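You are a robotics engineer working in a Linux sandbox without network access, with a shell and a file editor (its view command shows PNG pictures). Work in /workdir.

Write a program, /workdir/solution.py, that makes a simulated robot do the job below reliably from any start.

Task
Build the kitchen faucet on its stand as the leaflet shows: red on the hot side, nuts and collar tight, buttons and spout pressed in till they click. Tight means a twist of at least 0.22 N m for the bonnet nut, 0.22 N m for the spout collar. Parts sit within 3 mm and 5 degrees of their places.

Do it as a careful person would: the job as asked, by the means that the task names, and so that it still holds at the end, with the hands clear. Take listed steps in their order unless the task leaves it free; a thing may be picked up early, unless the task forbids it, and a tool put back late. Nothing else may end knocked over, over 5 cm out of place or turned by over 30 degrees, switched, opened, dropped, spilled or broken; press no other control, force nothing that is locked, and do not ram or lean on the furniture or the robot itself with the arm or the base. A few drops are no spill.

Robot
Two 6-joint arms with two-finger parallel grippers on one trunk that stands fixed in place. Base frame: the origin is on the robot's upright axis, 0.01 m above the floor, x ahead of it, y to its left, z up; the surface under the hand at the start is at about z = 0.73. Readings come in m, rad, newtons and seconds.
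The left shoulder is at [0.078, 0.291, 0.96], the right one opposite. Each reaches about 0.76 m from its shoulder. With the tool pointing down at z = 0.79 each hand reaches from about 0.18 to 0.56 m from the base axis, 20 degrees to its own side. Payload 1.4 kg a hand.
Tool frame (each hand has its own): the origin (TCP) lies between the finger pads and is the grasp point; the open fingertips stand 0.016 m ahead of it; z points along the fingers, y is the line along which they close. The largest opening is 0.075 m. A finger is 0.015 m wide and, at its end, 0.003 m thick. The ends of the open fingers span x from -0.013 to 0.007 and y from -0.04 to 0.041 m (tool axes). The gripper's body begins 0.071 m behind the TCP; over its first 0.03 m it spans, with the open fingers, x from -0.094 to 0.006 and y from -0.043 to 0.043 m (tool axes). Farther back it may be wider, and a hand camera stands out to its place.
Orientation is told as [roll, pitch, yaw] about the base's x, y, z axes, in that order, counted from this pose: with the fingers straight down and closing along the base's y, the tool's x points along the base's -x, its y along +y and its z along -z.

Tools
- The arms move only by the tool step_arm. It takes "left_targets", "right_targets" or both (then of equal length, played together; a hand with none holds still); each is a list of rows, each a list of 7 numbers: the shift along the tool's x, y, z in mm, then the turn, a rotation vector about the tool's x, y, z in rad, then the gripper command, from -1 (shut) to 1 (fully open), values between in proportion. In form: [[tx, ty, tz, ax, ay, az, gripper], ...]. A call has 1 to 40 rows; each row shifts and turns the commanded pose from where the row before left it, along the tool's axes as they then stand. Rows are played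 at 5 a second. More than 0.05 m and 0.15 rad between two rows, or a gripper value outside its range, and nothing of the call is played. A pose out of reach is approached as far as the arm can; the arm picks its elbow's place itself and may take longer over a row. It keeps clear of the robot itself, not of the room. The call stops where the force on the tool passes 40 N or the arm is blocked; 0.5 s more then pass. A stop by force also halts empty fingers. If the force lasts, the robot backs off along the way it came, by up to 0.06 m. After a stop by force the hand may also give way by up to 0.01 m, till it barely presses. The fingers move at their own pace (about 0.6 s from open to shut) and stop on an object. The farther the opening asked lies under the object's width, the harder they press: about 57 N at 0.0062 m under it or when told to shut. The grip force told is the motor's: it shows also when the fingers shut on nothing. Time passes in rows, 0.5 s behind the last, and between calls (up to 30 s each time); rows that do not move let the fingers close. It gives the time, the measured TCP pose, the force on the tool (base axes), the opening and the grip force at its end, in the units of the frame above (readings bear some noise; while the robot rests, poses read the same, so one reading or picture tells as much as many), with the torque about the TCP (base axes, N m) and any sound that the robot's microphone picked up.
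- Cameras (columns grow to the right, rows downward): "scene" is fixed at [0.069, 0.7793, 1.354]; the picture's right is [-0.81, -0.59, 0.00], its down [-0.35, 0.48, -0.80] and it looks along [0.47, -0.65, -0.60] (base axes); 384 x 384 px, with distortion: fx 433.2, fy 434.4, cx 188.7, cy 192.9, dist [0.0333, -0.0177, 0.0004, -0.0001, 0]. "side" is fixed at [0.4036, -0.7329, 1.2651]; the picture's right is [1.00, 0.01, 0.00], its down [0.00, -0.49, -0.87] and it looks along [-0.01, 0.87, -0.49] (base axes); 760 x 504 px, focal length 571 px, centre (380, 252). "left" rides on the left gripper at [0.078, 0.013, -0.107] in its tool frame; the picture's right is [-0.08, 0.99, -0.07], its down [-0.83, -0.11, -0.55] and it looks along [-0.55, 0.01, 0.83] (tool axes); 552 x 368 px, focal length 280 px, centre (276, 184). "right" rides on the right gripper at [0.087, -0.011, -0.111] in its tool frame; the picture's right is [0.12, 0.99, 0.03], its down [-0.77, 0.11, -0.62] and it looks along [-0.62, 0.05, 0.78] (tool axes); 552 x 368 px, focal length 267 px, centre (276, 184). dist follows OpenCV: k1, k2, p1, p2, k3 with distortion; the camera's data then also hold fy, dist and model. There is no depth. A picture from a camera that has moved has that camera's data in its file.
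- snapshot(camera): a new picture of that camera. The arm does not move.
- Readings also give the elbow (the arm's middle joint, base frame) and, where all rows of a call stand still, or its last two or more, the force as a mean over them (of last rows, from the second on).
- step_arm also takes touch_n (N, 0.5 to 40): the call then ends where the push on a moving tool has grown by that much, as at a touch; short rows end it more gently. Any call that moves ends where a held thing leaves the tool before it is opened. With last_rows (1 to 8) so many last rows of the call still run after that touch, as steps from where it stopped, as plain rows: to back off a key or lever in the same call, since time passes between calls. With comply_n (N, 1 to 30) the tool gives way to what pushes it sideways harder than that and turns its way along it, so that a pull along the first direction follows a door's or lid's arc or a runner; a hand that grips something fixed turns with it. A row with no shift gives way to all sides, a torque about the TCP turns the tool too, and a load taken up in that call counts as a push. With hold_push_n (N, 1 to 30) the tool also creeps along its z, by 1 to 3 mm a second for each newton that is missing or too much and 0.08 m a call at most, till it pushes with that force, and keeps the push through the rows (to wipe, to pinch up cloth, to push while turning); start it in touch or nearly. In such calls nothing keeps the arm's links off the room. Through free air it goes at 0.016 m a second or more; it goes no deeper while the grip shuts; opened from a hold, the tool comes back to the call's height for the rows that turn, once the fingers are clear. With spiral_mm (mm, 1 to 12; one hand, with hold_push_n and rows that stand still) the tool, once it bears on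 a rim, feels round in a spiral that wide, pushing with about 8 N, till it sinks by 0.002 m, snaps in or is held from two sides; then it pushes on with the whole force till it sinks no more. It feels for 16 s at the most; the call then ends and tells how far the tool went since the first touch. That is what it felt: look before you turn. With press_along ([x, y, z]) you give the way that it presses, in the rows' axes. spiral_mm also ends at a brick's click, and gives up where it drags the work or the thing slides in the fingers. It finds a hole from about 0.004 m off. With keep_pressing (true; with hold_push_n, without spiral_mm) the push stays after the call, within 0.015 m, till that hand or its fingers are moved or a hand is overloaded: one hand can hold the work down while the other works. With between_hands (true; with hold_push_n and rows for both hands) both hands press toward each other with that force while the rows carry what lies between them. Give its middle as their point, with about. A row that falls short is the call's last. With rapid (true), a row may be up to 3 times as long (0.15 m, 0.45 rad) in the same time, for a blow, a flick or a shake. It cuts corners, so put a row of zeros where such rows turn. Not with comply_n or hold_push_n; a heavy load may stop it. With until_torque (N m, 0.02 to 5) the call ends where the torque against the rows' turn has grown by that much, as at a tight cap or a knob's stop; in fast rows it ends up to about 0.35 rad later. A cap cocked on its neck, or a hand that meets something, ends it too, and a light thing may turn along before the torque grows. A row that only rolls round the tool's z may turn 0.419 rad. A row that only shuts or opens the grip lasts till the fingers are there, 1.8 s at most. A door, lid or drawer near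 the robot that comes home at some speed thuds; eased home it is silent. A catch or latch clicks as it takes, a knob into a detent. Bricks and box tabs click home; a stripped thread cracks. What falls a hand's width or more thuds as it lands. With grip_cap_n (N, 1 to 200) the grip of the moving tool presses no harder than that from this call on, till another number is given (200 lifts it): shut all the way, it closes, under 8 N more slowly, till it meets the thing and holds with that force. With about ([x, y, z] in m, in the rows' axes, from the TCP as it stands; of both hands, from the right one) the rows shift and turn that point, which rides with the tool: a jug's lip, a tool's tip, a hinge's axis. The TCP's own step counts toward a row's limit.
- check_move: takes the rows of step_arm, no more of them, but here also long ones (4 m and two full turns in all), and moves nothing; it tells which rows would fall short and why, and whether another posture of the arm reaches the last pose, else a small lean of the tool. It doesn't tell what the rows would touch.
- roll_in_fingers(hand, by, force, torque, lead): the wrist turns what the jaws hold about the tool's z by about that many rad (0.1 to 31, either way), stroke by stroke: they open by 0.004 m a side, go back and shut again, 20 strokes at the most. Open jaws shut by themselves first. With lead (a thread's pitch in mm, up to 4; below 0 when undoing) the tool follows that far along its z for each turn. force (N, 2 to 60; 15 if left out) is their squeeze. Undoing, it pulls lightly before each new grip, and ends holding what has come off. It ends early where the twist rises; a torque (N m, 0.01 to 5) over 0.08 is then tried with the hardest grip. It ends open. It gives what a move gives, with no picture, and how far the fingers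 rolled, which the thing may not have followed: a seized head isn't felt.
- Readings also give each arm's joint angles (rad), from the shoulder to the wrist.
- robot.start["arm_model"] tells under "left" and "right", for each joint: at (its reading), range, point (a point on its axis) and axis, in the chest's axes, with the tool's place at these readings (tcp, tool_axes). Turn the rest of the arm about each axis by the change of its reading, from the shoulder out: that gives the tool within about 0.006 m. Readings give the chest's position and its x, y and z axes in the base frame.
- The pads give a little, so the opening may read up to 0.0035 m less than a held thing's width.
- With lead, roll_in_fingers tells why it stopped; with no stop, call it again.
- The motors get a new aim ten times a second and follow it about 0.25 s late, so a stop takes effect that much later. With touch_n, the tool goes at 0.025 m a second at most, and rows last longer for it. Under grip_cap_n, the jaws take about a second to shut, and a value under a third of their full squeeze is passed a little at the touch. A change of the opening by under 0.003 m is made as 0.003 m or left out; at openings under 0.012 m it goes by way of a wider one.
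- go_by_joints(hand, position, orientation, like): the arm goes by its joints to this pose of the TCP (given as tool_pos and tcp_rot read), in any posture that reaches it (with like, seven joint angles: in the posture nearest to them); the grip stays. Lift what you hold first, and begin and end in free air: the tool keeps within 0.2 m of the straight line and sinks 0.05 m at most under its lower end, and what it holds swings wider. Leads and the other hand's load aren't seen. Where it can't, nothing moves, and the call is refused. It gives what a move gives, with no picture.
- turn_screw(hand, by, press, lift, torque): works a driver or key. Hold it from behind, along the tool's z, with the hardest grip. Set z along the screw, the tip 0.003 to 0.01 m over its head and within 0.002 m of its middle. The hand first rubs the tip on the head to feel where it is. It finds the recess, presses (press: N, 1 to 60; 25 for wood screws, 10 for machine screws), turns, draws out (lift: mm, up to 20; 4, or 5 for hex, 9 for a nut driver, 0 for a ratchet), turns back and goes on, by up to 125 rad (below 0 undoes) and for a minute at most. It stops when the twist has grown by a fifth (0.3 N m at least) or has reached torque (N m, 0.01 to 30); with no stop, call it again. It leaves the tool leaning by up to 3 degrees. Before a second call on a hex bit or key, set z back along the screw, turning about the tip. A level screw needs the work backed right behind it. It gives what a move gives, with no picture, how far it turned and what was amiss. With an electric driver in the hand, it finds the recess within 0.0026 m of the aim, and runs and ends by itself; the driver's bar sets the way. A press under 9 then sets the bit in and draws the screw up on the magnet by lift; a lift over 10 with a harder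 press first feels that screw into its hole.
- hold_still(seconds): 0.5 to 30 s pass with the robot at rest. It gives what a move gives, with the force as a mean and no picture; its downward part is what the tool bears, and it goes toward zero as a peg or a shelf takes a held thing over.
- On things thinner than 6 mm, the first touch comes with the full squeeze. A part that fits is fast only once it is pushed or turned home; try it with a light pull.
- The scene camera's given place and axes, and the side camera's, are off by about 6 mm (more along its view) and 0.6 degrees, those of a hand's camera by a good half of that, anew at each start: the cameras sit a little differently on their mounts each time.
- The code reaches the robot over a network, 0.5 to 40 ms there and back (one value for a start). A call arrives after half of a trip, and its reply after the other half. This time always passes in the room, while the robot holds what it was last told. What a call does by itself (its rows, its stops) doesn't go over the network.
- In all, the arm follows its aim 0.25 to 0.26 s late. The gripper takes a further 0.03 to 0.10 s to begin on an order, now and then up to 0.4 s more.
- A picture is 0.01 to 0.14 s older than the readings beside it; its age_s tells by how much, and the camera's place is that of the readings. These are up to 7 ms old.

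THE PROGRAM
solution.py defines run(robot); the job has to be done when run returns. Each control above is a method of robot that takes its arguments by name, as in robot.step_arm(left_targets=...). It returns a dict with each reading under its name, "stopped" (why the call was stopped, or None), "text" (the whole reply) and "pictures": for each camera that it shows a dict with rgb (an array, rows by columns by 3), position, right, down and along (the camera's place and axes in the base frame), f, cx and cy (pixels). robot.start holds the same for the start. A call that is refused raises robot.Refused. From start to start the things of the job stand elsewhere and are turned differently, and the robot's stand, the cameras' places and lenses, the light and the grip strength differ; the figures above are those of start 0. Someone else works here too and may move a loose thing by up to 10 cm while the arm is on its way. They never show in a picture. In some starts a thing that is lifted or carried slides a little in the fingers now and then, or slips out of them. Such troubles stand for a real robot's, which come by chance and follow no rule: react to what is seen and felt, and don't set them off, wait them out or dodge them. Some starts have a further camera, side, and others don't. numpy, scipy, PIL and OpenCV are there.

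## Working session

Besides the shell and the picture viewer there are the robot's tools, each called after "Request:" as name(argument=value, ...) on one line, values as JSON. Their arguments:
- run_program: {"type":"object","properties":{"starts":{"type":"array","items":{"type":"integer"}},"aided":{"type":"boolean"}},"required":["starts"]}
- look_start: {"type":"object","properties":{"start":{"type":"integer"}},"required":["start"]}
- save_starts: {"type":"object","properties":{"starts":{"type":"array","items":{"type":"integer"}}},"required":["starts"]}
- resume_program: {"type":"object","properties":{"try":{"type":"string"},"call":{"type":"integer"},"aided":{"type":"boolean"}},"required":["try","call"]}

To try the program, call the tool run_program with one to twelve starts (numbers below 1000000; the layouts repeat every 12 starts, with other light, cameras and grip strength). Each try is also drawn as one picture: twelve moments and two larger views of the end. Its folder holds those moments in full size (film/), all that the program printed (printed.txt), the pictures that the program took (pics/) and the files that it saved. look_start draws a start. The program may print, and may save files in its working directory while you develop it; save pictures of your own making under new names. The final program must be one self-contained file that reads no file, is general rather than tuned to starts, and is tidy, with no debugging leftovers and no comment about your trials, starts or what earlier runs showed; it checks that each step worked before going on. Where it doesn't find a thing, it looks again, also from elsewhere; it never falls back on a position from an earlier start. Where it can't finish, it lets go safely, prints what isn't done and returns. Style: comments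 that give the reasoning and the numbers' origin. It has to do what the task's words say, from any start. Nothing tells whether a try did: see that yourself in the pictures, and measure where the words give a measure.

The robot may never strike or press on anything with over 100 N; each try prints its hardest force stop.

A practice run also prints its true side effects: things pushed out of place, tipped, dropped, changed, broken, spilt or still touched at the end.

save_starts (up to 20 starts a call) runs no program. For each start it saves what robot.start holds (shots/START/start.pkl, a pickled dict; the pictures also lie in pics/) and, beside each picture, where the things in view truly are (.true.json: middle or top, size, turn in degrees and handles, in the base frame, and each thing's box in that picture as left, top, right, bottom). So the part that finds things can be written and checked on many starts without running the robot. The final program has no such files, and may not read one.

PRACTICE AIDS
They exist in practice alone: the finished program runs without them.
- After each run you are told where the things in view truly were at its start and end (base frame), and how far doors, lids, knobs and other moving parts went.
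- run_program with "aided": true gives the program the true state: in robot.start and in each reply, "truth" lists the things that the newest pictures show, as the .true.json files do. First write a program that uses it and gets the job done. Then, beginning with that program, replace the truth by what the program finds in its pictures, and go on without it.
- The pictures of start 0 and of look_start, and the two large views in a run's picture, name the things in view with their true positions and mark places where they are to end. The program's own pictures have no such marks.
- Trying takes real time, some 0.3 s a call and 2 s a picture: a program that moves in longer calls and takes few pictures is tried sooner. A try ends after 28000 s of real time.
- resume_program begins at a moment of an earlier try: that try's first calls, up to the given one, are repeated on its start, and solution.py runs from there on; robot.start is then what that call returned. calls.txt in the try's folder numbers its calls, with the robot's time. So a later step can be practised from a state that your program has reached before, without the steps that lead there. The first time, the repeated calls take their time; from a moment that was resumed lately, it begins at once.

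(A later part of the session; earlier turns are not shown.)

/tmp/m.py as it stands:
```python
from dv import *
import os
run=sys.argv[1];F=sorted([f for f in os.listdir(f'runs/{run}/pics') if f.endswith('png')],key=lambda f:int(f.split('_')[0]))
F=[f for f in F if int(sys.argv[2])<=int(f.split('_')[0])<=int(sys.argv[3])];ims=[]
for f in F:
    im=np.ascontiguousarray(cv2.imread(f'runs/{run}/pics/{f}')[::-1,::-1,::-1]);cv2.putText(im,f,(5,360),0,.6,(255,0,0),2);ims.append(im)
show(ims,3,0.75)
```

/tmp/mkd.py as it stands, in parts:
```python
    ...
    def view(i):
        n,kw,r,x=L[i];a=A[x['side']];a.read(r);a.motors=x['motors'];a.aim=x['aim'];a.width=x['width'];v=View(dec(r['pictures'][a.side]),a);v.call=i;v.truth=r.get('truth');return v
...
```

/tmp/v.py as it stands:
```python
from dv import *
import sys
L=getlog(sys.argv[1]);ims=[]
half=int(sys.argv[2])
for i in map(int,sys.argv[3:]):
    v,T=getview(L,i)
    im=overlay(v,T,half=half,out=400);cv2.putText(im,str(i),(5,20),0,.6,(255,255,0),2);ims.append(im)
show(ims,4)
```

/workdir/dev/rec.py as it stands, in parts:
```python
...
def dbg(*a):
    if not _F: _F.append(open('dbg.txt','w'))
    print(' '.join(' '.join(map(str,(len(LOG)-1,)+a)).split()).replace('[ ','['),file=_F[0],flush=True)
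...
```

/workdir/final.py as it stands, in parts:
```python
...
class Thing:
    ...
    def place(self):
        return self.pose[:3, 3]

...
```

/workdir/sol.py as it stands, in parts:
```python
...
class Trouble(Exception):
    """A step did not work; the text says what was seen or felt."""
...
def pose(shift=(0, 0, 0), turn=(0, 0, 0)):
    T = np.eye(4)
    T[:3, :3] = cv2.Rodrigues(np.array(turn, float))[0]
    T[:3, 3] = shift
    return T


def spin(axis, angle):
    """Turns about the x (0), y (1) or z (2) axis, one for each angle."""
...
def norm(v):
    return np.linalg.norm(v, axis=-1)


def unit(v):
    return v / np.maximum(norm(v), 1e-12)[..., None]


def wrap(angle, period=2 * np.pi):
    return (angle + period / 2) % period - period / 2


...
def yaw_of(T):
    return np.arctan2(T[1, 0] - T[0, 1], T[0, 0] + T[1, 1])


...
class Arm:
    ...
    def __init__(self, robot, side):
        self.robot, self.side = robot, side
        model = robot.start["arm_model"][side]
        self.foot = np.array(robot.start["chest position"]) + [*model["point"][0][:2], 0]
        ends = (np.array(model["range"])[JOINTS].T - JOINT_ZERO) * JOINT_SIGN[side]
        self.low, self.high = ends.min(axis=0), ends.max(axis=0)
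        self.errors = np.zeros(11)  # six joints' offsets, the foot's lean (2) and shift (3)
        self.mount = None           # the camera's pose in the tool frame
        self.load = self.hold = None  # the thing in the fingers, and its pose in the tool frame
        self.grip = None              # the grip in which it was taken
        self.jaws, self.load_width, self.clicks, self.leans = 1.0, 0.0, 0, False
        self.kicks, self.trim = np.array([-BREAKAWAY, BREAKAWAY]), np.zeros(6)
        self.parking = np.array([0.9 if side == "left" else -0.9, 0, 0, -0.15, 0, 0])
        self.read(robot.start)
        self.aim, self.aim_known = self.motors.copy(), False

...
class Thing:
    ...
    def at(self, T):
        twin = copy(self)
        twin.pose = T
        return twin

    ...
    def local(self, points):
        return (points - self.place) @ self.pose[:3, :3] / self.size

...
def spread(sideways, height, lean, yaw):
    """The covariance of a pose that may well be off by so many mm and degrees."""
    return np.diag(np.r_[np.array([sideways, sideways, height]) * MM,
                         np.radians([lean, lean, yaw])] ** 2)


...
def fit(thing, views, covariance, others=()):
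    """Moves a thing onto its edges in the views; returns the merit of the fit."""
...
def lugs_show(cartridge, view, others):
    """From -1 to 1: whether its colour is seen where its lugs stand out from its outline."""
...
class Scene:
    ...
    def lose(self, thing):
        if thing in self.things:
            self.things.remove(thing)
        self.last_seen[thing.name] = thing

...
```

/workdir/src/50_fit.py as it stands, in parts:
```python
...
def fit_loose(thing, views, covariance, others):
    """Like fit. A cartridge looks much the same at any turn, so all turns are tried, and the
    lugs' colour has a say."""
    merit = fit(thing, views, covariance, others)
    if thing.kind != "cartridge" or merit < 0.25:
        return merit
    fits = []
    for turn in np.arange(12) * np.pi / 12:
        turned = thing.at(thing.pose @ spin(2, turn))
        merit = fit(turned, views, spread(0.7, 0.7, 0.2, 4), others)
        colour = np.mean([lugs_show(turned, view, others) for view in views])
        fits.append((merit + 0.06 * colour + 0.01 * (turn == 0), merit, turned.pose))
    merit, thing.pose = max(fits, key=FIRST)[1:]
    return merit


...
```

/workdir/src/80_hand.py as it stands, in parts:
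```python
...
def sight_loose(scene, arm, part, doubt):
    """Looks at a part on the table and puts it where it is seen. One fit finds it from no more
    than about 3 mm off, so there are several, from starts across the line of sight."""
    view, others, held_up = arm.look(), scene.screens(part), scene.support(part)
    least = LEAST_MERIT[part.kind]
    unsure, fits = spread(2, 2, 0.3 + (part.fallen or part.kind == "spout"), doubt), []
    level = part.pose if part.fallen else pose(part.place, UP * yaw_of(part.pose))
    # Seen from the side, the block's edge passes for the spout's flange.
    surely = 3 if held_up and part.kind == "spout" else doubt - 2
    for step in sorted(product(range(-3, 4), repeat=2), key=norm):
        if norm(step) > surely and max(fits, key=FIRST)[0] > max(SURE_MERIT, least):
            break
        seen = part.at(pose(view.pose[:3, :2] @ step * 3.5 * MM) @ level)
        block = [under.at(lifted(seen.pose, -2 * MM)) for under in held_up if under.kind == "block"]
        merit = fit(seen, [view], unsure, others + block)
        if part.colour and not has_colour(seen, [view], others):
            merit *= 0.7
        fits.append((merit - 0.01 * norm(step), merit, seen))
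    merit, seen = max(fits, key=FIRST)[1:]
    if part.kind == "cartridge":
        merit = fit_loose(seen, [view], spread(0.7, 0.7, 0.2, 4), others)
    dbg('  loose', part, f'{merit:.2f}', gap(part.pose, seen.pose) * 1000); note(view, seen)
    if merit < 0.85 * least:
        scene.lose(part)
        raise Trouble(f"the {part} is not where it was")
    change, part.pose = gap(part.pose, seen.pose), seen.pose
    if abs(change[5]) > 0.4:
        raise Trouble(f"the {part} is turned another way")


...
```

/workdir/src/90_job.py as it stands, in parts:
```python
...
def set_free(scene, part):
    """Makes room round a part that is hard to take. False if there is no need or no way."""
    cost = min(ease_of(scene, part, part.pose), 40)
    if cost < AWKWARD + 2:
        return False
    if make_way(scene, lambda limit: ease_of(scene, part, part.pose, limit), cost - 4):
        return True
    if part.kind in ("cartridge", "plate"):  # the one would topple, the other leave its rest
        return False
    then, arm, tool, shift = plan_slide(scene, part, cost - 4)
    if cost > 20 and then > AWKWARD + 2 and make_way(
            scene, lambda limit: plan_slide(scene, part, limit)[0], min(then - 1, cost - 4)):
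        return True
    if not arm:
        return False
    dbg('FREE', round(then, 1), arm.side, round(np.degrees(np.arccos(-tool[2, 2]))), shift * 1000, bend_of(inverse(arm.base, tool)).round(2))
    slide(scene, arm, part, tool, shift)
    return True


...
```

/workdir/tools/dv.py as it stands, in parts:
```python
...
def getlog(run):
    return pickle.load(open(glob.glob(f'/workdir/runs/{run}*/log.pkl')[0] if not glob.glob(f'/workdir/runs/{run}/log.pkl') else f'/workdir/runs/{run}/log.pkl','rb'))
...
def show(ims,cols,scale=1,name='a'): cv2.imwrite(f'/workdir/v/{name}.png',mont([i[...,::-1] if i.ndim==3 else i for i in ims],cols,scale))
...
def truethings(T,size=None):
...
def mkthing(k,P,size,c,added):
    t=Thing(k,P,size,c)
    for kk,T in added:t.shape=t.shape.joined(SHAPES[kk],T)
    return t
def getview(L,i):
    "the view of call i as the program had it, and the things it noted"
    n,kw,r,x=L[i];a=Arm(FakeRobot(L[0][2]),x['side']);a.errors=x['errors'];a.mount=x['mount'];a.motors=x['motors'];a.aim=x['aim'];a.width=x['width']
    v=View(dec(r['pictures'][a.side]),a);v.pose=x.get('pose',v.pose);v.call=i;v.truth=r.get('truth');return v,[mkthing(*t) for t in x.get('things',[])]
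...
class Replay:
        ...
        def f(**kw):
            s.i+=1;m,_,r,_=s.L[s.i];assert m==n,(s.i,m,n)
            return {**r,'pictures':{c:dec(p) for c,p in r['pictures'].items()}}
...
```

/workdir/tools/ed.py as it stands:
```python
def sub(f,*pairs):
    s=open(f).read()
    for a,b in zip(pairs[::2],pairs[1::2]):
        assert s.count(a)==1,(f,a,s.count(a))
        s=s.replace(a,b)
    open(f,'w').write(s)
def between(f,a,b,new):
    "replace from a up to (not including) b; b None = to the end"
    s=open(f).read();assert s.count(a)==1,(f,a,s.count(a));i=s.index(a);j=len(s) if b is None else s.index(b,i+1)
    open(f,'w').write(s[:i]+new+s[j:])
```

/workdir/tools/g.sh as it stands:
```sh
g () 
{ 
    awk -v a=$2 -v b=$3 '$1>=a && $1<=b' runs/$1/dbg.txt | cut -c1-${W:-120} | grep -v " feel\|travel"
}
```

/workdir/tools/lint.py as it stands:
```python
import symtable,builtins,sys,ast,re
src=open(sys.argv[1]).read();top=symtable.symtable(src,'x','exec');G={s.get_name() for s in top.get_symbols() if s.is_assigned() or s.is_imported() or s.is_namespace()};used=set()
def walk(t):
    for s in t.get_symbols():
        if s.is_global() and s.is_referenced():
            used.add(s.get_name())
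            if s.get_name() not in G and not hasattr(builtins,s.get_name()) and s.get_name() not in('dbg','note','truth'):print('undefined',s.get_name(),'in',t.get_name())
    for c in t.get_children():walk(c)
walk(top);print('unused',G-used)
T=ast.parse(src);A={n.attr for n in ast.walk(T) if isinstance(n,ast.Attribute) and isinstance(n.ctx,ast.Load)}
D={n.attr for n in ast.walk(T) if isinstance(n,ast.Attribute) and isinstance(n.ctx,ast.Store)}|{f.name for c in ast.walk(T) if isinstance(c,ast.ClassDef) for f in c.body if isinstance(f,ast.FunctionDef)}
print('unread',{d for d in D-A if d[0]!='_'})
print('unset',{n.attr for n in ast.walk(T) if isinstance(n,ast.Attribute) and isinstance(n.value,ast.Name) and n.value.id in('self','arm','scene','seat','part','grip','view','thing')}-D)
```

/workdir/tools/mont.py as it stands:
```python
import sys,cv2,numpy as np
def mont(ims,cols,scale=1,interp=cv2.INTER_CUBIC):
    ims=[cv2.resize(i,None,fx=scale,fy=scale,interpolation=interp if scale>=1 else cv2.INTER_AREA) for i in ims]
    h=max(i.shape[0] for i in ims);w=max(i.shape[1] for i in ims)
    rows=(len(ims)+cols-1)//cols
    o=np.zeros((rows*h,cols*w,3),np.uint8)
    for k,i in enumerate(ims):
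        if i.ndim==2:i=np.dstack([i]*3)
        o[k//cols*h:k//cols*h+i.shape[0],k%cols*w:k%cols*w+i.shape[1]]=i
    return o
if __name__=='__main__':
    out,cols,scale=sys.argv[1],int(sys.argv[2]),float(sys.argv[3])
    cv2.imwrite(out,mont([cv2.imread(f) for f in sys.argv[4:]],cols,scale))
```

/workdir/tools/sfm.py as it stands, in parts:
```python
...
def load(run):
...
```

```bash
cd /workdir && cat > /tmp/e2.py <<'E'
from ed import *
sub('src/50_fit.py','for turn in np.arange(12) * np.pi / 12:','for turn in np.arange(-6, 6) * np.pi / 12:')
sub('src/80_hand.py','''    if part.kind == "cartridge":
        merit = fit_loose(seen''','''    if part.kind == "cartridge" and unit(view.eye - seen.middle)[2] > 0.3:  # its turn shows
        merit = fit_loose(seen''')
sub('src/90_job.py','''    if not arm:
        raise Trouble(f"no hand can set the fallen''','''    if not arm:
        scene.lose(part)
        raise Trouble(f"no hand can set the fallen''','''        if not arm:
            raise Trouble(f"no hand can take''','''        if not arm:
            scene.lose(part)  # its place may be misjudged, so it is sought anew
            raise Trouble(f"no hand can take''')
E
PYTHONPATH=tools python3 /tmp/e2.py && tools/build.sh dev/m8.py && cat > /tmp/c2.py <<'E'
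from dv import *
import os
# all cartridge sightings: steepness against yaw error
R=[]
for run in sys.argv[1:]:
    if not os.path.exists(f'/workdir/runs/{run}/log.pkl'):continue
    L=getlog(run)
    for l in open(f'/workdir/runs/{run}/dbg.txt'):
        if ' loose ' in l and 'cartridge' in l:
            i=int(l.split()[0]);x=L[i][3];t=mkthing(*x['things'][0]);T=[u for u in truethings(L[i][2]['truth'],t.size) if u.name==t.name]
            if T:R.append((round(unit(x['pose'][:3,3]-t.middle)[2],2),round(np.degrees(wrap(yaw_of(T[0].pose)-yaw_of(t.pose),np.pi)))))
print(' '.join(f'{a}:{b}' for a,b in sorted(R)))
E
./py /tmp/c2.py $(ls runs | grep "^0\(4[23679]\|51\)")
```

```text
0.16:7 0.17:10 0.18:6 0.18:13 0.22:1 0.26:0 0.41:2 0.45:1 0.49:2 0.5:-1 0.5:1 0.54:-1 0.55:1 0.56:-2 0.56:-1 0.56:-1 0.57:0 0.58:-2 0.58:-1 0.58:0 0.58:1 0.59:0 0.62:-1 0.62:0 0.63:0 0.64:0 0.66:-2 0.67:0 0.67:1 0.67:1 0.67:2 0.68:0 0.68:1 0.69:-90 0.69:-1 0.69:1 0.69:1 0.69:5 0.7:-90 0.7:0 0.71:0 0.71:1 0.72:0 0.72:0 0.72:0 0.72:2 0.73:-5 0.73:-5 0.73:-4 0.73:1 0.73:1 0.73:1 0.73:2 0.73:3 0.74:-1 0.74:-1 0.74:0 0.74:0 0.74:0 0.74:1 0.75:-1 0.75:0 0.75:0 0.75:0 0.75:0 0.76:0 0.77:-2 0.77:-1 0.77:-1 0.77:0 0.77:1 0.78:-1 0.78:0 0.78:1 0.79:-1 0.79:-1 0.79:-1 0.79:-1 0.79:-1 0.79:1 0.79:4 0.8:-1 0.8:0 0.8:0 0.8:0 0.81:-89 0.81:-88 0.81:-1 0.81:0 0.82:-1 0.82:0 0.82:1 0.83:-2 0.83:-1 0.83:0 0.83:0 0.83:0 0.83:1 0.83:2 0.84:-2 0.84:0 0.84:0 0.84:0 0.84:0 0.85:-1 0.85:-1 0.85:0 0.85:0 0.85:0 0.85:1 0.86:-1 0.86:0 0.86:0 0.86:0 0.86:1 0.87:-2 0.87:-2 0.87:-1 0.87:0 0.87:0 0.87:0 0.87:0 0.87:2 0.87:2 0.88:-3 0.88:-2 0.88:0 0.88:0 0.88:1 0.88:3 0.89:-2 0.89:-2 0.89:-2 0.89:0 0.89:1 0.9:-2 0.9:-1 0.9:0 0.9:0 0.9:0 0.9:0 0.91:-1 0.91:-1 0.91:-1 0.91:-1 0.91:0 0.91:0 0.92:-1 0.92:0 0.93:-2 0.93:0 0.93:0 0.93:1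 0.93:7 0.94:-1 0.94:0
```

```bash
cd /workdir && sed -i 's/^print(.*//; s/^            if T:R.append\(.*\)$/            if T:\n                R.append\1\n                if abs(R[-1][1])>30:print(run,i,R[-1])/' /tmp/c2.py && ./py /tmp/c2.py $(ls runs | grep "^0\(4[23679]\|51\)")
```

```text
043_start94 218 (np.float64(0.81), -89)
043_start94 224 (np.float64(0.81), -88)
043_start94 228 (np.float64(0.7), -90)
043_start94 230 (np.float64(0.69), -90)
```

```bash
cd /workdir && . tools/g.sh; g 043_start94 214 345 | grep -v "  look" | cut -c1-110 | head -70; ./py /tmp/v.py 043_start94 55 218 224 228 230
```

```text
218 loose blue cartridge 0.45 [0.5 -1. 3.6 45.3 25. 1567.5]
218 TROUBLE the blue cartridge is turned another way
221 PART blue cartridge 3.5 ('right', 15)
224 loose blue cartridge 0.45 [1.4 -2.3 0.8 -8.3 -4.6 -16.8]
228 loose blue cartridge 0.44 [2. 0.2 -1.1 1.5 -2.5 31.4]
228 pick miss [1.2 -0.1 -2.4 4.8 2. 29.5]
230 loose blue cartridge 0.46 [-0.2 -0. -0.6 0.8 -1.1 -5.6]
230 pick miss [0.3 -0.2 -1. 5.6 4.1 -3. ]
231 width 0.0128 0.013655261973863502
232 look 0.41 0.71 h 6.7 [-0.8 6.2] [10 0 -1556]
235 look 0.41 0.62 h 3.5 [2.6 0.6] [-6 -2 1]
235 SWING -0.1 ('T', 467, -10, 47, 75.0, 1)
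238 look 0.45 0.63 h 1.8 [2.4 1. ] [3 1 -2]
238 PRESS 28 1.8 ('T', 467, -10, 46, 75.0, 1)
245 SIDE 0.62 [0.9 0.3 1.6 21.5 -45.9 -56.5] ('T', 467, -10, 46, 75.0, 1)
245 HOME [1.4 -0.4 0. 1.5 -0.1 -57. ]
245 STATE {'n': 3, 'hot': 1}
245 None
245 PART nut 20.7 ('left', 45)
245 RELAY [444. 408.] left 45 5.2 1.2
250 loose nut 0.72 [3. -1.9 3.7 1.2 -7.4 -0.9]
257 loose nut 0.68 [-0.5 0.8 -1.3 0.7 5.1 0.4]
257 pick miss [0.1 1.8 -0.2 8.5 3.5 8.4]
258 width 0.0352 0.03622437551399901
259 lift [0. 0. 20.] [-1.5 -0.2 16.5]
260 held 0.72 [-0.4 -0.1 0.5 -4.2 -0.1 3.7]
267 PART nut 1.2 ('left', 10)
270 loose nut 0.78 [-1.6 -2.1 1.7 2.1 -6. 0.9]
274 loose nut 0.75 [0.1 0.6 -0.3 -0.5 2.1 0.1]
274 pick miss [0.5 0.4 -0.3 0.5 1.7 -0.9]
275 width 0.0355 0.03622437551399901
276 lift [0. 0. 20.] [-2.2 -0.6 16.4]
277 held 0.74 [0. 0.1 0. -4.7 -2.6 -4.3]
279 look 0.67 0.58 h 63.0 [1.4 -3. ] [0 2 0]
282 look 0.72 0.61 h 32.9 [1.2 -0.8] [-1 1 0]
284 look 0.69 0.62 h 33.3 [-1.1 0.1] [2 9 0]
286 look 0.73 0.63 h 20.6 [2. -0.5] [-3 -14 0]
286 DIP 29.0 -8.4 1.5 ('T', 509, 180, 76, -150.0, 2)
288 look 0.72 0.62 h 14.3 [2.7 -0. ] [-1 -20 0]
288 DIP 14.5 -0.2 1.5 ('T', 509, 179, 70, -150.0, 2)
290 look 0.73 0.62 h 9.0 [0.4 0.9] [0 -13 0]
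290 FELT 14.5 -5.5 1.4 ('T', 511, 179, 65, -150.0, 2)
293 look 0.72 0.61 h 4.8 [0.3 -0.3] [1 3 0]
293 PRESS 8 4.8 ('T', 511, 179, 61, -150.0, 0)
297 fitted h 5 ('T', 511, 179, 61, -150.0, 0)
303 TWIST 0 0.09 [4.5 15.9 7.1 -9.8 11.3 -18.4] 0.0358
309 fitted h 5 ('T', 511, 179, 60, -4.0, 0)
312 TWIST 0 0.08 [0.1 14.8 7.5 -14. 12.8 -19.5] 0.0358
318 fitted h 4 ('T', 511, 179, 59, 143.0, 0)
320 TWIST 0 0.05 [2.3 13.8 7.4 -11.9 12.2 -19.5] 0.0362
326 fitted h 3 ('T', 511, 179, 58, -72.0, 0)
329 TWIST 0 0.1 [2.2 14.8 5.5 -10. 14. -14.5] 0.0362
335 fitted h 3 ('T', 511, 179, 57, 72.0, 0)
337 TWIST 0 0.07 [3.2 15.9 5.4 -12. 11.9 -21.5] 0.0358
343 fitted h 1 ('T', 511, 179, 57, -145.0, 0)
345 TWIST 0 0.13 [1.2 15.8 6.5 -11. 14. -19.5] 0.0355
```

View /workdir/v/a.png

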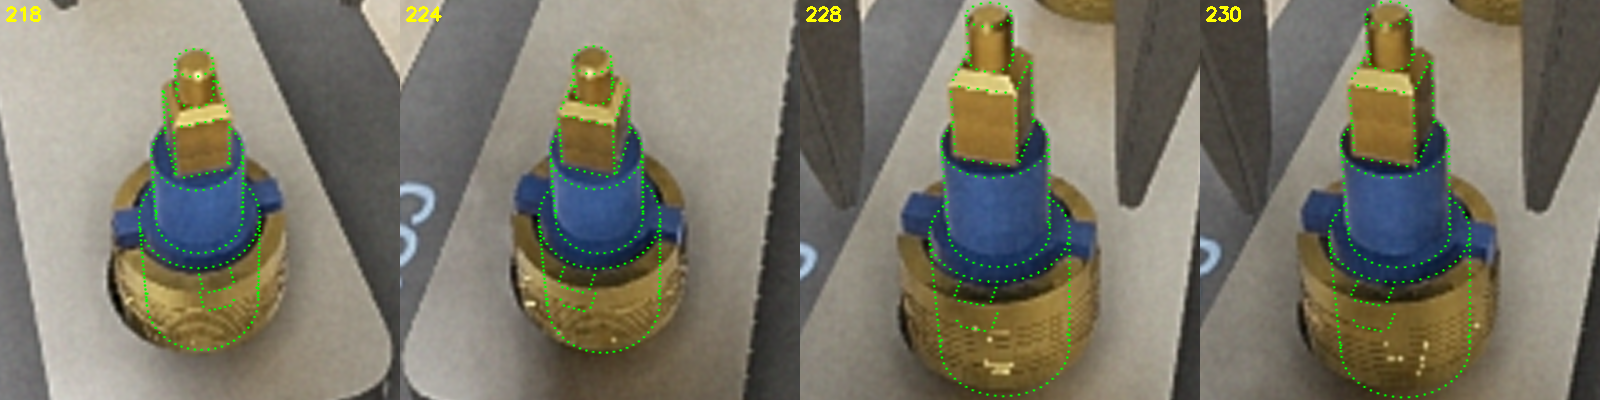

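```bash
cd /workdir && . tools/g.sh; g 043_start94 200 217 | grep -v "  look" | cut -c1-110; cat > /tmp/c3.py <<'E'
from dv import *
run='043_start94';L=getlog(run);D=pickle.load(open(f'runs/{run}/states.pkl','rb'));k=max(k for k in D if k<218)
st=mkthing(*pickle.loads(D[k])['things'][0])
for i in(218,224,230):
    v,T=getview(L,i);t=T[0];print(i,st.local(t.place)*1000,end=' ')
    for turn in(0,np.pi/2):
        u=t.at(t.pose@spin(2,turn));m=fit(u,[v],spread(.7,.7,.2,4),[st]);print(round(m,3),round(lugs_show(u,v,[st]),2),round(lugs_show(u,v,[]),2),end=' | ')
    print()
E
./py /tmp/c3.py
```

```text
200 look 0.54 0.65 h 22.2 [0.1 1.1] [1 0 13]
200 DIP 24.0 -1.8 0.5 ('T', 467, -8, 67, 74.0, 2)
203 look 0.51 0.64 h 7.5 [-0.4 2.2] [5 -4 23]
203 PRESS 24 7.5 ('T', 467, -10, 53, 74.0, 1)
206 look 0.49 0.65 h 1.3 [-0.4 2. ] [2 -12 12]
206 PRESS 28 1.3 ('T', 468, -10, 47, 75.0, 2)
213 SIDE 0.60 [0.1 -0.5 3. 10.6 52.4 3094.9] ('T', 468, -10, 47, 75.0, 2)
213 PART blue cartridge 3.0 ('right', 15)
218 [   1. -103.   55.] 0.453 0.0 0.0 | 0.455 -0.23 -0.23 | 
224 [   3.1 -105.    55.8] 0.451 0.0 0.0 | 0.457 -0.35 -0.35 | 
230 [   4.8 -104.4   54.1] 0.458 0.0 0.0 | 0.456 -0.37 -0.37 | 
```

```bash
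cd /workdir && cat > /tmp/e3.py <<'E'
from ed import *
sub('src/80_hand.py','''    if part.kind == "cartridge" and unit(view.eye - seen.middle)[2] > 0.3:  # its turn shows
''','''    # A cartridge's lugs tell its turn, but not in a level view, nor from within the valve body.
    if part.kind == "cartridge" and unit(view.eye - seen.middle)[2] > 0.3 \\
            and seen.place[2] < scene.table + 0.02:
''')
E
PYTHONPATH=tools python3 /tmp/e3.py && python3 tools/final.py && python3 tools/lint.py final.py; cp final.py solution.py; python3 -m py_compile solution.py
```

```text
unused {'run'}
unread set()
unset set()
```

Request:
run_program(starts=[145,136,137,140,132], aided=false)

```text
start 145: the program ran to its end; ended at 1859 s after 1007 calls; force stops 0; side effects: none; picture: runs/052_start145/film.png
truly, at the start (base frame, m): deck plate middle [0.61, 0.042, 0.752], turned -86.0 degrees; hot cartridge middle [0.429, 0.201, 0.765], turned -2.0 degrees; trim bell middle [0.409, 0.427, 0.751], turned 92.0 degrees; faucet lever middle [0.658, -0.171, 0.742], turned -84.0 degrees; cold cartridge middle [0.384, 0.284, 0.765], turned -174.0 degrees; trim bell middle [0.438, -0.297, 0.751], turned 77.0 degrees; faucet lever middle [0.35, 0.061, 0.742], turned 110.0 degrees; bonnet nut middle [0.697, 0.403, 0.743], turned 101.0 degrees; hot button middle [0.474, 0.266, 0.74], turned 54.0 degrees; bonnet nut middle [0.5, 0.319, 0.743], turned 116.0 degrees; cold button middle [0.447, 0.291, 0.74], turned -150.0 degrees; spout collar middle [0.39, -0.174, 0.747], turned -42.0 degrees; gooseneck spout middle [0.571, -0.304, 0.825], turned 175.0 degrees
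truly, at the end (base frame, m): deck plate middle [0.487, 0.07, 0.782], turned -95.0 degrees; hot cartridge middle [0.497, 0.171, 0.813], turned -96.0 degrees; trim bell middle [0.497, 0.172, 0.805], turned 57.0 degrees; faucet lever middle [0.478, -0.057, 0.83], turned -95.0 degrees; cold cartridge middle [0.479, -0.031, 0.813], turned 85.0 degrees; trim bell middle [0.479, -0.032, 0.805], turned 89.0 degrees; faucet lever middle [0.499, 0.197, 0.83], turned 84.0 degrees; bonnet nut middle [0.497, 0.171, 0.802], turned 71.0 degrees; hot button middle [0.497, 0.171, 0.844], turned 5.0 degrees; bonnet nut middle [0.48, -0.031, 0.802], turned 93.0 degrees; cold button middle [0.479, -0.031, 0.844], turned 130.0 degrees; spout collar middle [0.488, 0.07, 0.801], turned -24.0 degrees; gooseneck spout middle [0.435, 0.075, 0.877], turned -95.0 degrees
The nut is tight at 0.40 N m.
The nut is tight at 0.92 N m.
The collar is tight at 0.52 N m.
Heard: snap.
Heard: snap.
Heard: snap.
The faucet is built.

start 136: the program ran to its end; ended at 1745 s after 982 calls; force stops 0; side effects: none; picture: runs/052_start136/film.png
truly, at the start (base frame, m): deck plate middle [0.623, 0.098, 0.75], turned -107.0 degrees; hot cartridge middle [0.253, 0.221, 0.762], turned 6.0 degrees; trim bell middle [0.364, 0.14, 0.748], turned -31.0 degrees; faucet lever middle [0.294, 0.017, 0.74], turned 177.0 degrees; cold cartridge middle [0.562, 0.261, 0.762], turned 89.0 degrees; trim bell middle [0.444, 0.501, 0.748], turned -165.0 degrees; faucet lever middle [0.498, -0.174, 0.74], turned -60.0 degrees; bonnet nut middle [0.621, 0.46, 0.741], turned -140.0 degrees; hot button middle [0.37, 0.202, 0.738], turned -95.0 degrees; bonnet nut middle [0.447, 0.35, 0.741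], turned -83.0 degrees; cold button middle [0.48, 0.312, 0.738], turned -136.0 degrees; spout collar middle [0.431, -0.314, 0.745], turned -71.0 degrees; gooseneck spout middle [0.56, -0.291, 0.822], turned 173.0 degrees
truly, at the end (base frame, m): deck plate middle [0.488, 0.086, 0.779], turned -97.0 degrees; hot cartridge middle [0.5, 0.185, 0.809], turned 82.0 degrees; trim bell middle [0.476, -0.013, 0.801], turned -50.0 degrees; faucet lever middle [0.503, 0.209, 0.826], turned 82.0 degrees; cold cartridge middle [0.477, -0.013, 0.809], turned 85.0 degrees; trim bell middle [0.499, 0.185, 0.801], turned 132.0 degrees; faucet lever middle [0.475, -0.038, 0.826], turned -96.0 degrees; bonnet nut middle [0.5, 0.185, 0.799], turned 114.0 degrees; hot button middle [0.5, 0.185, 0.84], turned -118.0 degrees; bonnet nut middle [0.477, -0.013, 0.799], turned 144.0 degrees; cold button middle [0.477, -0.013, 0.84], turned -158.0 degrees; spout collar middle [0.489, 0.086, 0.798], turned -140.0 degrees; gooseneck spout middle [0.436, 0.091, 0.872], turned -96.0 degrees
Trying again, since the nut is not where it was.
The nut is tight at 0.78 N m.
The nut is tight at 0.54 N m.
The collar is tight at 0.53 N m.
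Heard: snap.
Heard: snap.
Heard: snap.
The faucet is built.

start 137: the program ran to its end; ended at 1849 s after 991 calls; force stops 0; side effects: none; picture: runs/052_start137/film.png
truly, at the start (base frame, m): deck plate middle [0.585, 0.202, 0.748], turned -88.0 degrees; hot cartridge middle [0.334, 0.574, 0.76], turned -163.0 degrees; trim bell middle [0.348, 0.175, 0.746], turned 37.0 degrees; faucet lever middle [0.428, -0.22, 0.738], turned -53.0 degrees; cold cartridge middle [0.398, 0.418, 0.76], turned 41.0 degrees; trim bell middle [0.206, 0.402, 0.746], turned 113.0 degrees; faucet lever middle [0.62, 0.006, 0.738], turned -154.0 degrees; bonnet nut middle [0.267, 0.275, 0.739], turned 157.0 degrees; hot button middle [0.301, 0.469, 0.736], turned 69.0 degrees; bonnet nut middle [0.569, 0.621, 0.739], turned -117.0 degrees; cold button middle [0.574, 0.392, 0.736], turned 157.0 degrees; spout collar middle [0.374, -0.045, 0.743], turned 125.0 degrees; gooseneck spout middle [0.614, -0.142, 0.819], turned -172.0 degrees
truly, at the end (base frame, m): deck plate middle [0.447, 0.203, 0.777], turned -82.0 degrees; hot cartridge middle [0.434, 0.303, 0.807], turned 97.0 degrees; trim bell middle [0.463, 0.107, 0.799], turned 47.0 degrees; faucet lever middle [0.465, 0.082, 0.823], turned -82.0 degrees; cold cartridge middle [0.462, 0.107, 0.807], turned -82.0 degrees; trim bell middle [0.435, 0.303, 0.799], turned 149.0 degrees; faucet lever middle [0.431, 0.327, 0.823], turned 97.0 degrees; bonnet nut middle [0.462, 0.107, 0.796], turned -70.0 degrees; hot button middle [0.434, 0.303, 0.837], turned 5.0 degrees; bonnet nut middle [0.434, 0.303, 0.796], turned 10.0 degrees; cold button middle [0.462, 0.107, 0.837], turned 150.0 degrees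; spout collar middle [0.448, 0.205, 0.795], turned -46.0 degrees; gooseneck spout middle [0.396, 0.198, 0.869], turned -82.0 degrees
The nut is tight at 0.61 N m.
The nut is tight at 0.75 N m.
The collar is tight at 0.48 N m.
Heard: snap.
Heard: snap.
Heard: snap.
The faucet is built.

start 140: the program ran to its end; ended at 1638 s after 798 calls; force stops 0; side effects: none; picture: runs/052_start140/film.png
truly, at the start (base frame, m): deck plate middle [0.418, 0.55, 0.762], turned -60.0 degrees; hot cartridge middle [0.098, 0.682, 0.774], turned -141.0 degrees; trim bell middle [0.497, 0.3, 0.76], turned 97.0 degrees; faucet lever middle [0.556, 0.408, 0.752], turned 160.0 degrees; cold cartridge middle [0.155, 0.626, 0.774], turned -124.0 degrees; trim bell middle [0.757, 0.3, 0.76], turned 14.0 degrees; faucet lever middle [0.305, 0.164, 0.752], turned 13.0 degrees; bonnet nut middle [0.311, 0.699, 0.753], turned -118.0 degrees; hot button middle [0.188, 0.464, 0.75], turned 114.0 degrees; bonnet nut middle [-0.012, 0.5, 0.753], turned -169.0 degrees; cold button middle [0.229, 0.833, 0.75], turned 116.0 degrees; spout collar middle [0.024, 0.731, 0.757], turned -98.0 degrees; gooseneck spout middle [0.651, 0.297, 0.832], turned -136.0 degrees; leaflet middle [0.657, 0.624, 0.885], turned -35.0 degrees
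truly, at the end (base frame, m): deck plate middle [0.312, 0.477, 0.79], turned 134.0 degrees; hot cartridge middle [0.244, 0.548, 0.82], turned 134.0 degrees; trim bell middle [0.243, 0.548, 0.812], turned 161.0 degrees; faucet lever middle [0.397, 0.391, 0.836], turned -46.0 degrees; cold cartridge middle [0.38, 0.409, 0.82], turned 133.0 degrees; trim bell middle [0.381, 0.409, 0.812], turned 26.0 degrees; faucet lever middle [0.227, 0.566, 0.836], turned 134.0 degrees; bonnet nut middle [0.381, 0.409, 0.81], turned -50.0 degrees; hot button middle [0.244, 0.548, 0.85], turned -23.0 degrees; cold button middle [0.38, 0.409, 0.85], turned -36.0 degrees; spout collar middle [0.312, 0.478, 0.809], turned -45.0 degrees; gooseneck spout middle [0.276, 0.442, 0.882], turned -45.0 degrees
The nut is tight at 0.73 N m.
The nut is tight at 0.86 N m.
The collar is tight at 0.57 N m.
Heard: snap.
Heard: snap.
Heard: snap.
The faucet is built.

start 132: the program ran to its end; ended at 1881 s after 1008 calls; force stops 0; side effects: none; picture: runs/052_start132/film.png
truly, at the start (base frame, m): deck plate middle [0.591, 0.14, 0.748], turned -79.0 degrees; hot cartridge middle [0.318, 0.411, 0.761], turned 73.0 degrees; trim bell middle [0.548, -0.078, 0.747], turned -118.0 degrees; faucet lever middle [0.342, 0.079, 0.738], turned 149.0 degrees; cold cartridge middle [0.525, 0.473, 0.761], turned -48.0 degrees; trim bell middle [0.397, -0.263, 0.747], turned 13.0 degrees; faucet lever middle [0.37, -0.053, 0.738], turned 108.0 degrees; bonnet nut middle [0.229, 0.372, 0.739], turned -168.0 degrees; hot button middle [0.532, 0.294, 0.736], turned -15.0 degrees; bonnet nut middle [0.386, 0.131, 0.739], turned -21.0 degrees; cold button middle [0.486, 0.432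, 0.736], turned -110.0 degrees; spout collar middle [0.408, 0.36, 0.743], turned -81.0 degrees; gooseneck spout middle [0.637, -0.205, 0.821], turned -173.0 degrees
truly, at the end (base frame, m): deck plate middle [0.476, 0.142, 0.778], turned -82.0 degrees; hot cartridge middle [0.463, 0.243, 0.808], turned 96.0 degrees; trim bell middle [0.462, 0.243, 0.8], turned -111.0 degrees; faucet lever middle [0.46, 0.268, 0.826], turned 96.0 degrees; cold cartridge middle [0.489, 0.042, 0.808], turned -83.0 degrees; trim bell middle [0.488, 0.041, 0.8], turned 30.0 degrees; faucet lever middle [0.492, 0.017, 0.825], turned -83.0 degrees; bonnet nut middle [0.463, 0.243, 0.798], turned -167.0 degrees; hot button middle [0.463, 0.243, 0.84], turned -112.0 degrees; bonnet nut middle [0.489, 0.042, 0.798], turned -68.0 degrees; cold button middle [0.489, 0.042, 0.84], turned -133.0 degrees; spout collar middle [0.476, 0.142, 0.797], turned -151.0 degrees; gooseneck spout middle [0.423, 0.135, 0.873], turned -83.0 degrees
Trying again, since the nut is not where it was.
The nut is tight at 0.78 N m.
The nut is tight at 0.51 N m.
The collar is tight at 1.12 N m.
Heard: snap.
Heard: snap.
Heard: snap.
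The faucet is built.
```

```bash
cd /workdir; ls runs/052_start132/pics | grep png | sort -n | awk -F_ '$1>160 && $1<290{printf "%s ",$1}'; sed -i 's/show(ims,3,0.75)/show(ims,int(sys.argv[4]),float(sys.argv[5]))/' /tmp/m.py; ./py /tmp/m.py 052_start132 165 260 7 0.36
```

```text
162 166 173 177 181 184 187 190 192 194 196 199 202 204 208 210 213 220 224 235 242 245 249 252 257 260 263 275 278 281 285 
```

View /workdir/v/a.png

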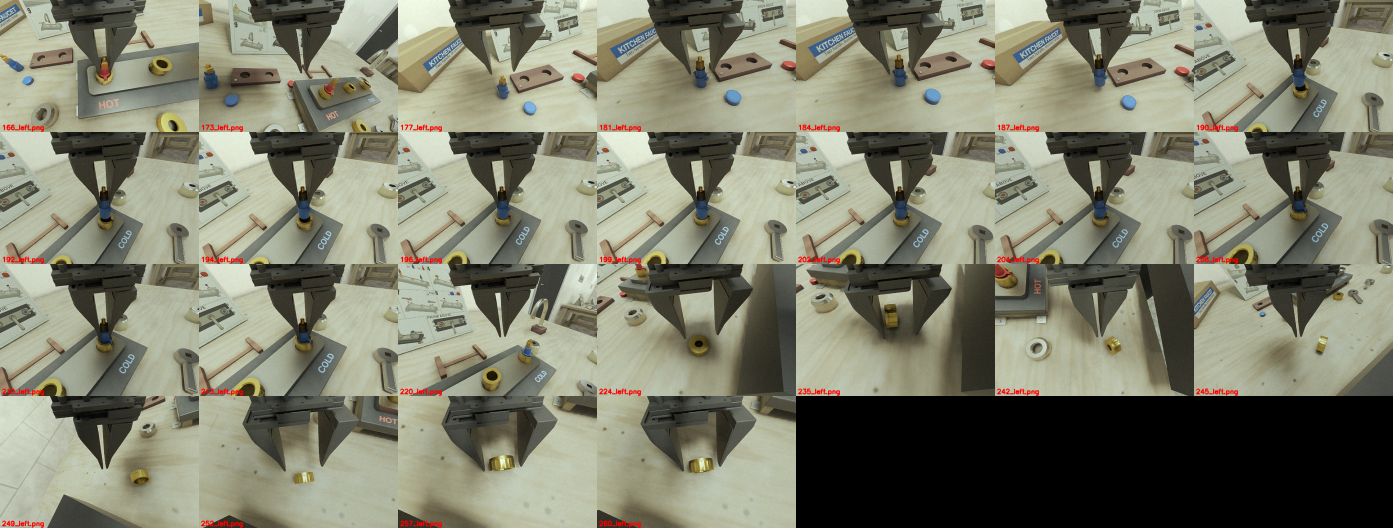

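```bash
cd /workdir && cat > /tmp/srch.py <<'E'
from dv import *
import os,json
# the pictures just before and at the start of each search in a try without a log
ims=[]
for run in sys.argv[1:]:
    F=sorted([f for f in os.listdir(f'runs/{run}/pics') if f.endswith('png')],key=lambda f:int(f.split('_')[0]))[34:]
    P=np.array([json.load(open(f'runs/{run}/pics/{f[:-3]}json'))['position'] for f in F])
    A=np.array([json.load(open(f'runs/{run}/pics/{f[:-3]}json'))['along'] for f in F])
    jump=norm(np.diff(P,axis=0))>0.06;k=1
    while k<len(F)-4:
        if jump[k:k+3].all() and (P[k+1:k+4,2]>0.905).all() and P[k,2]<0.93:
            for j in(k-1,k,k+1,k+2):
                im=np.ascontiguousarray(cv2.imread(f'runs/{run}/pics/{F[j]}')[::-1,::-1,::-1]);cv2.putText(im,run[-3:]+' '+F[j][:-4],(5,360),0,.9,(255,0,0),2);ims.append(im)
            k+=4
        k+=1
print(len(ims)//4)
if ims:show(ims,4,0.5)
E
./py /tmp/srch.py 050_start129 050_start130 050_start131 050_start134 052_start136
```

```text
15
```

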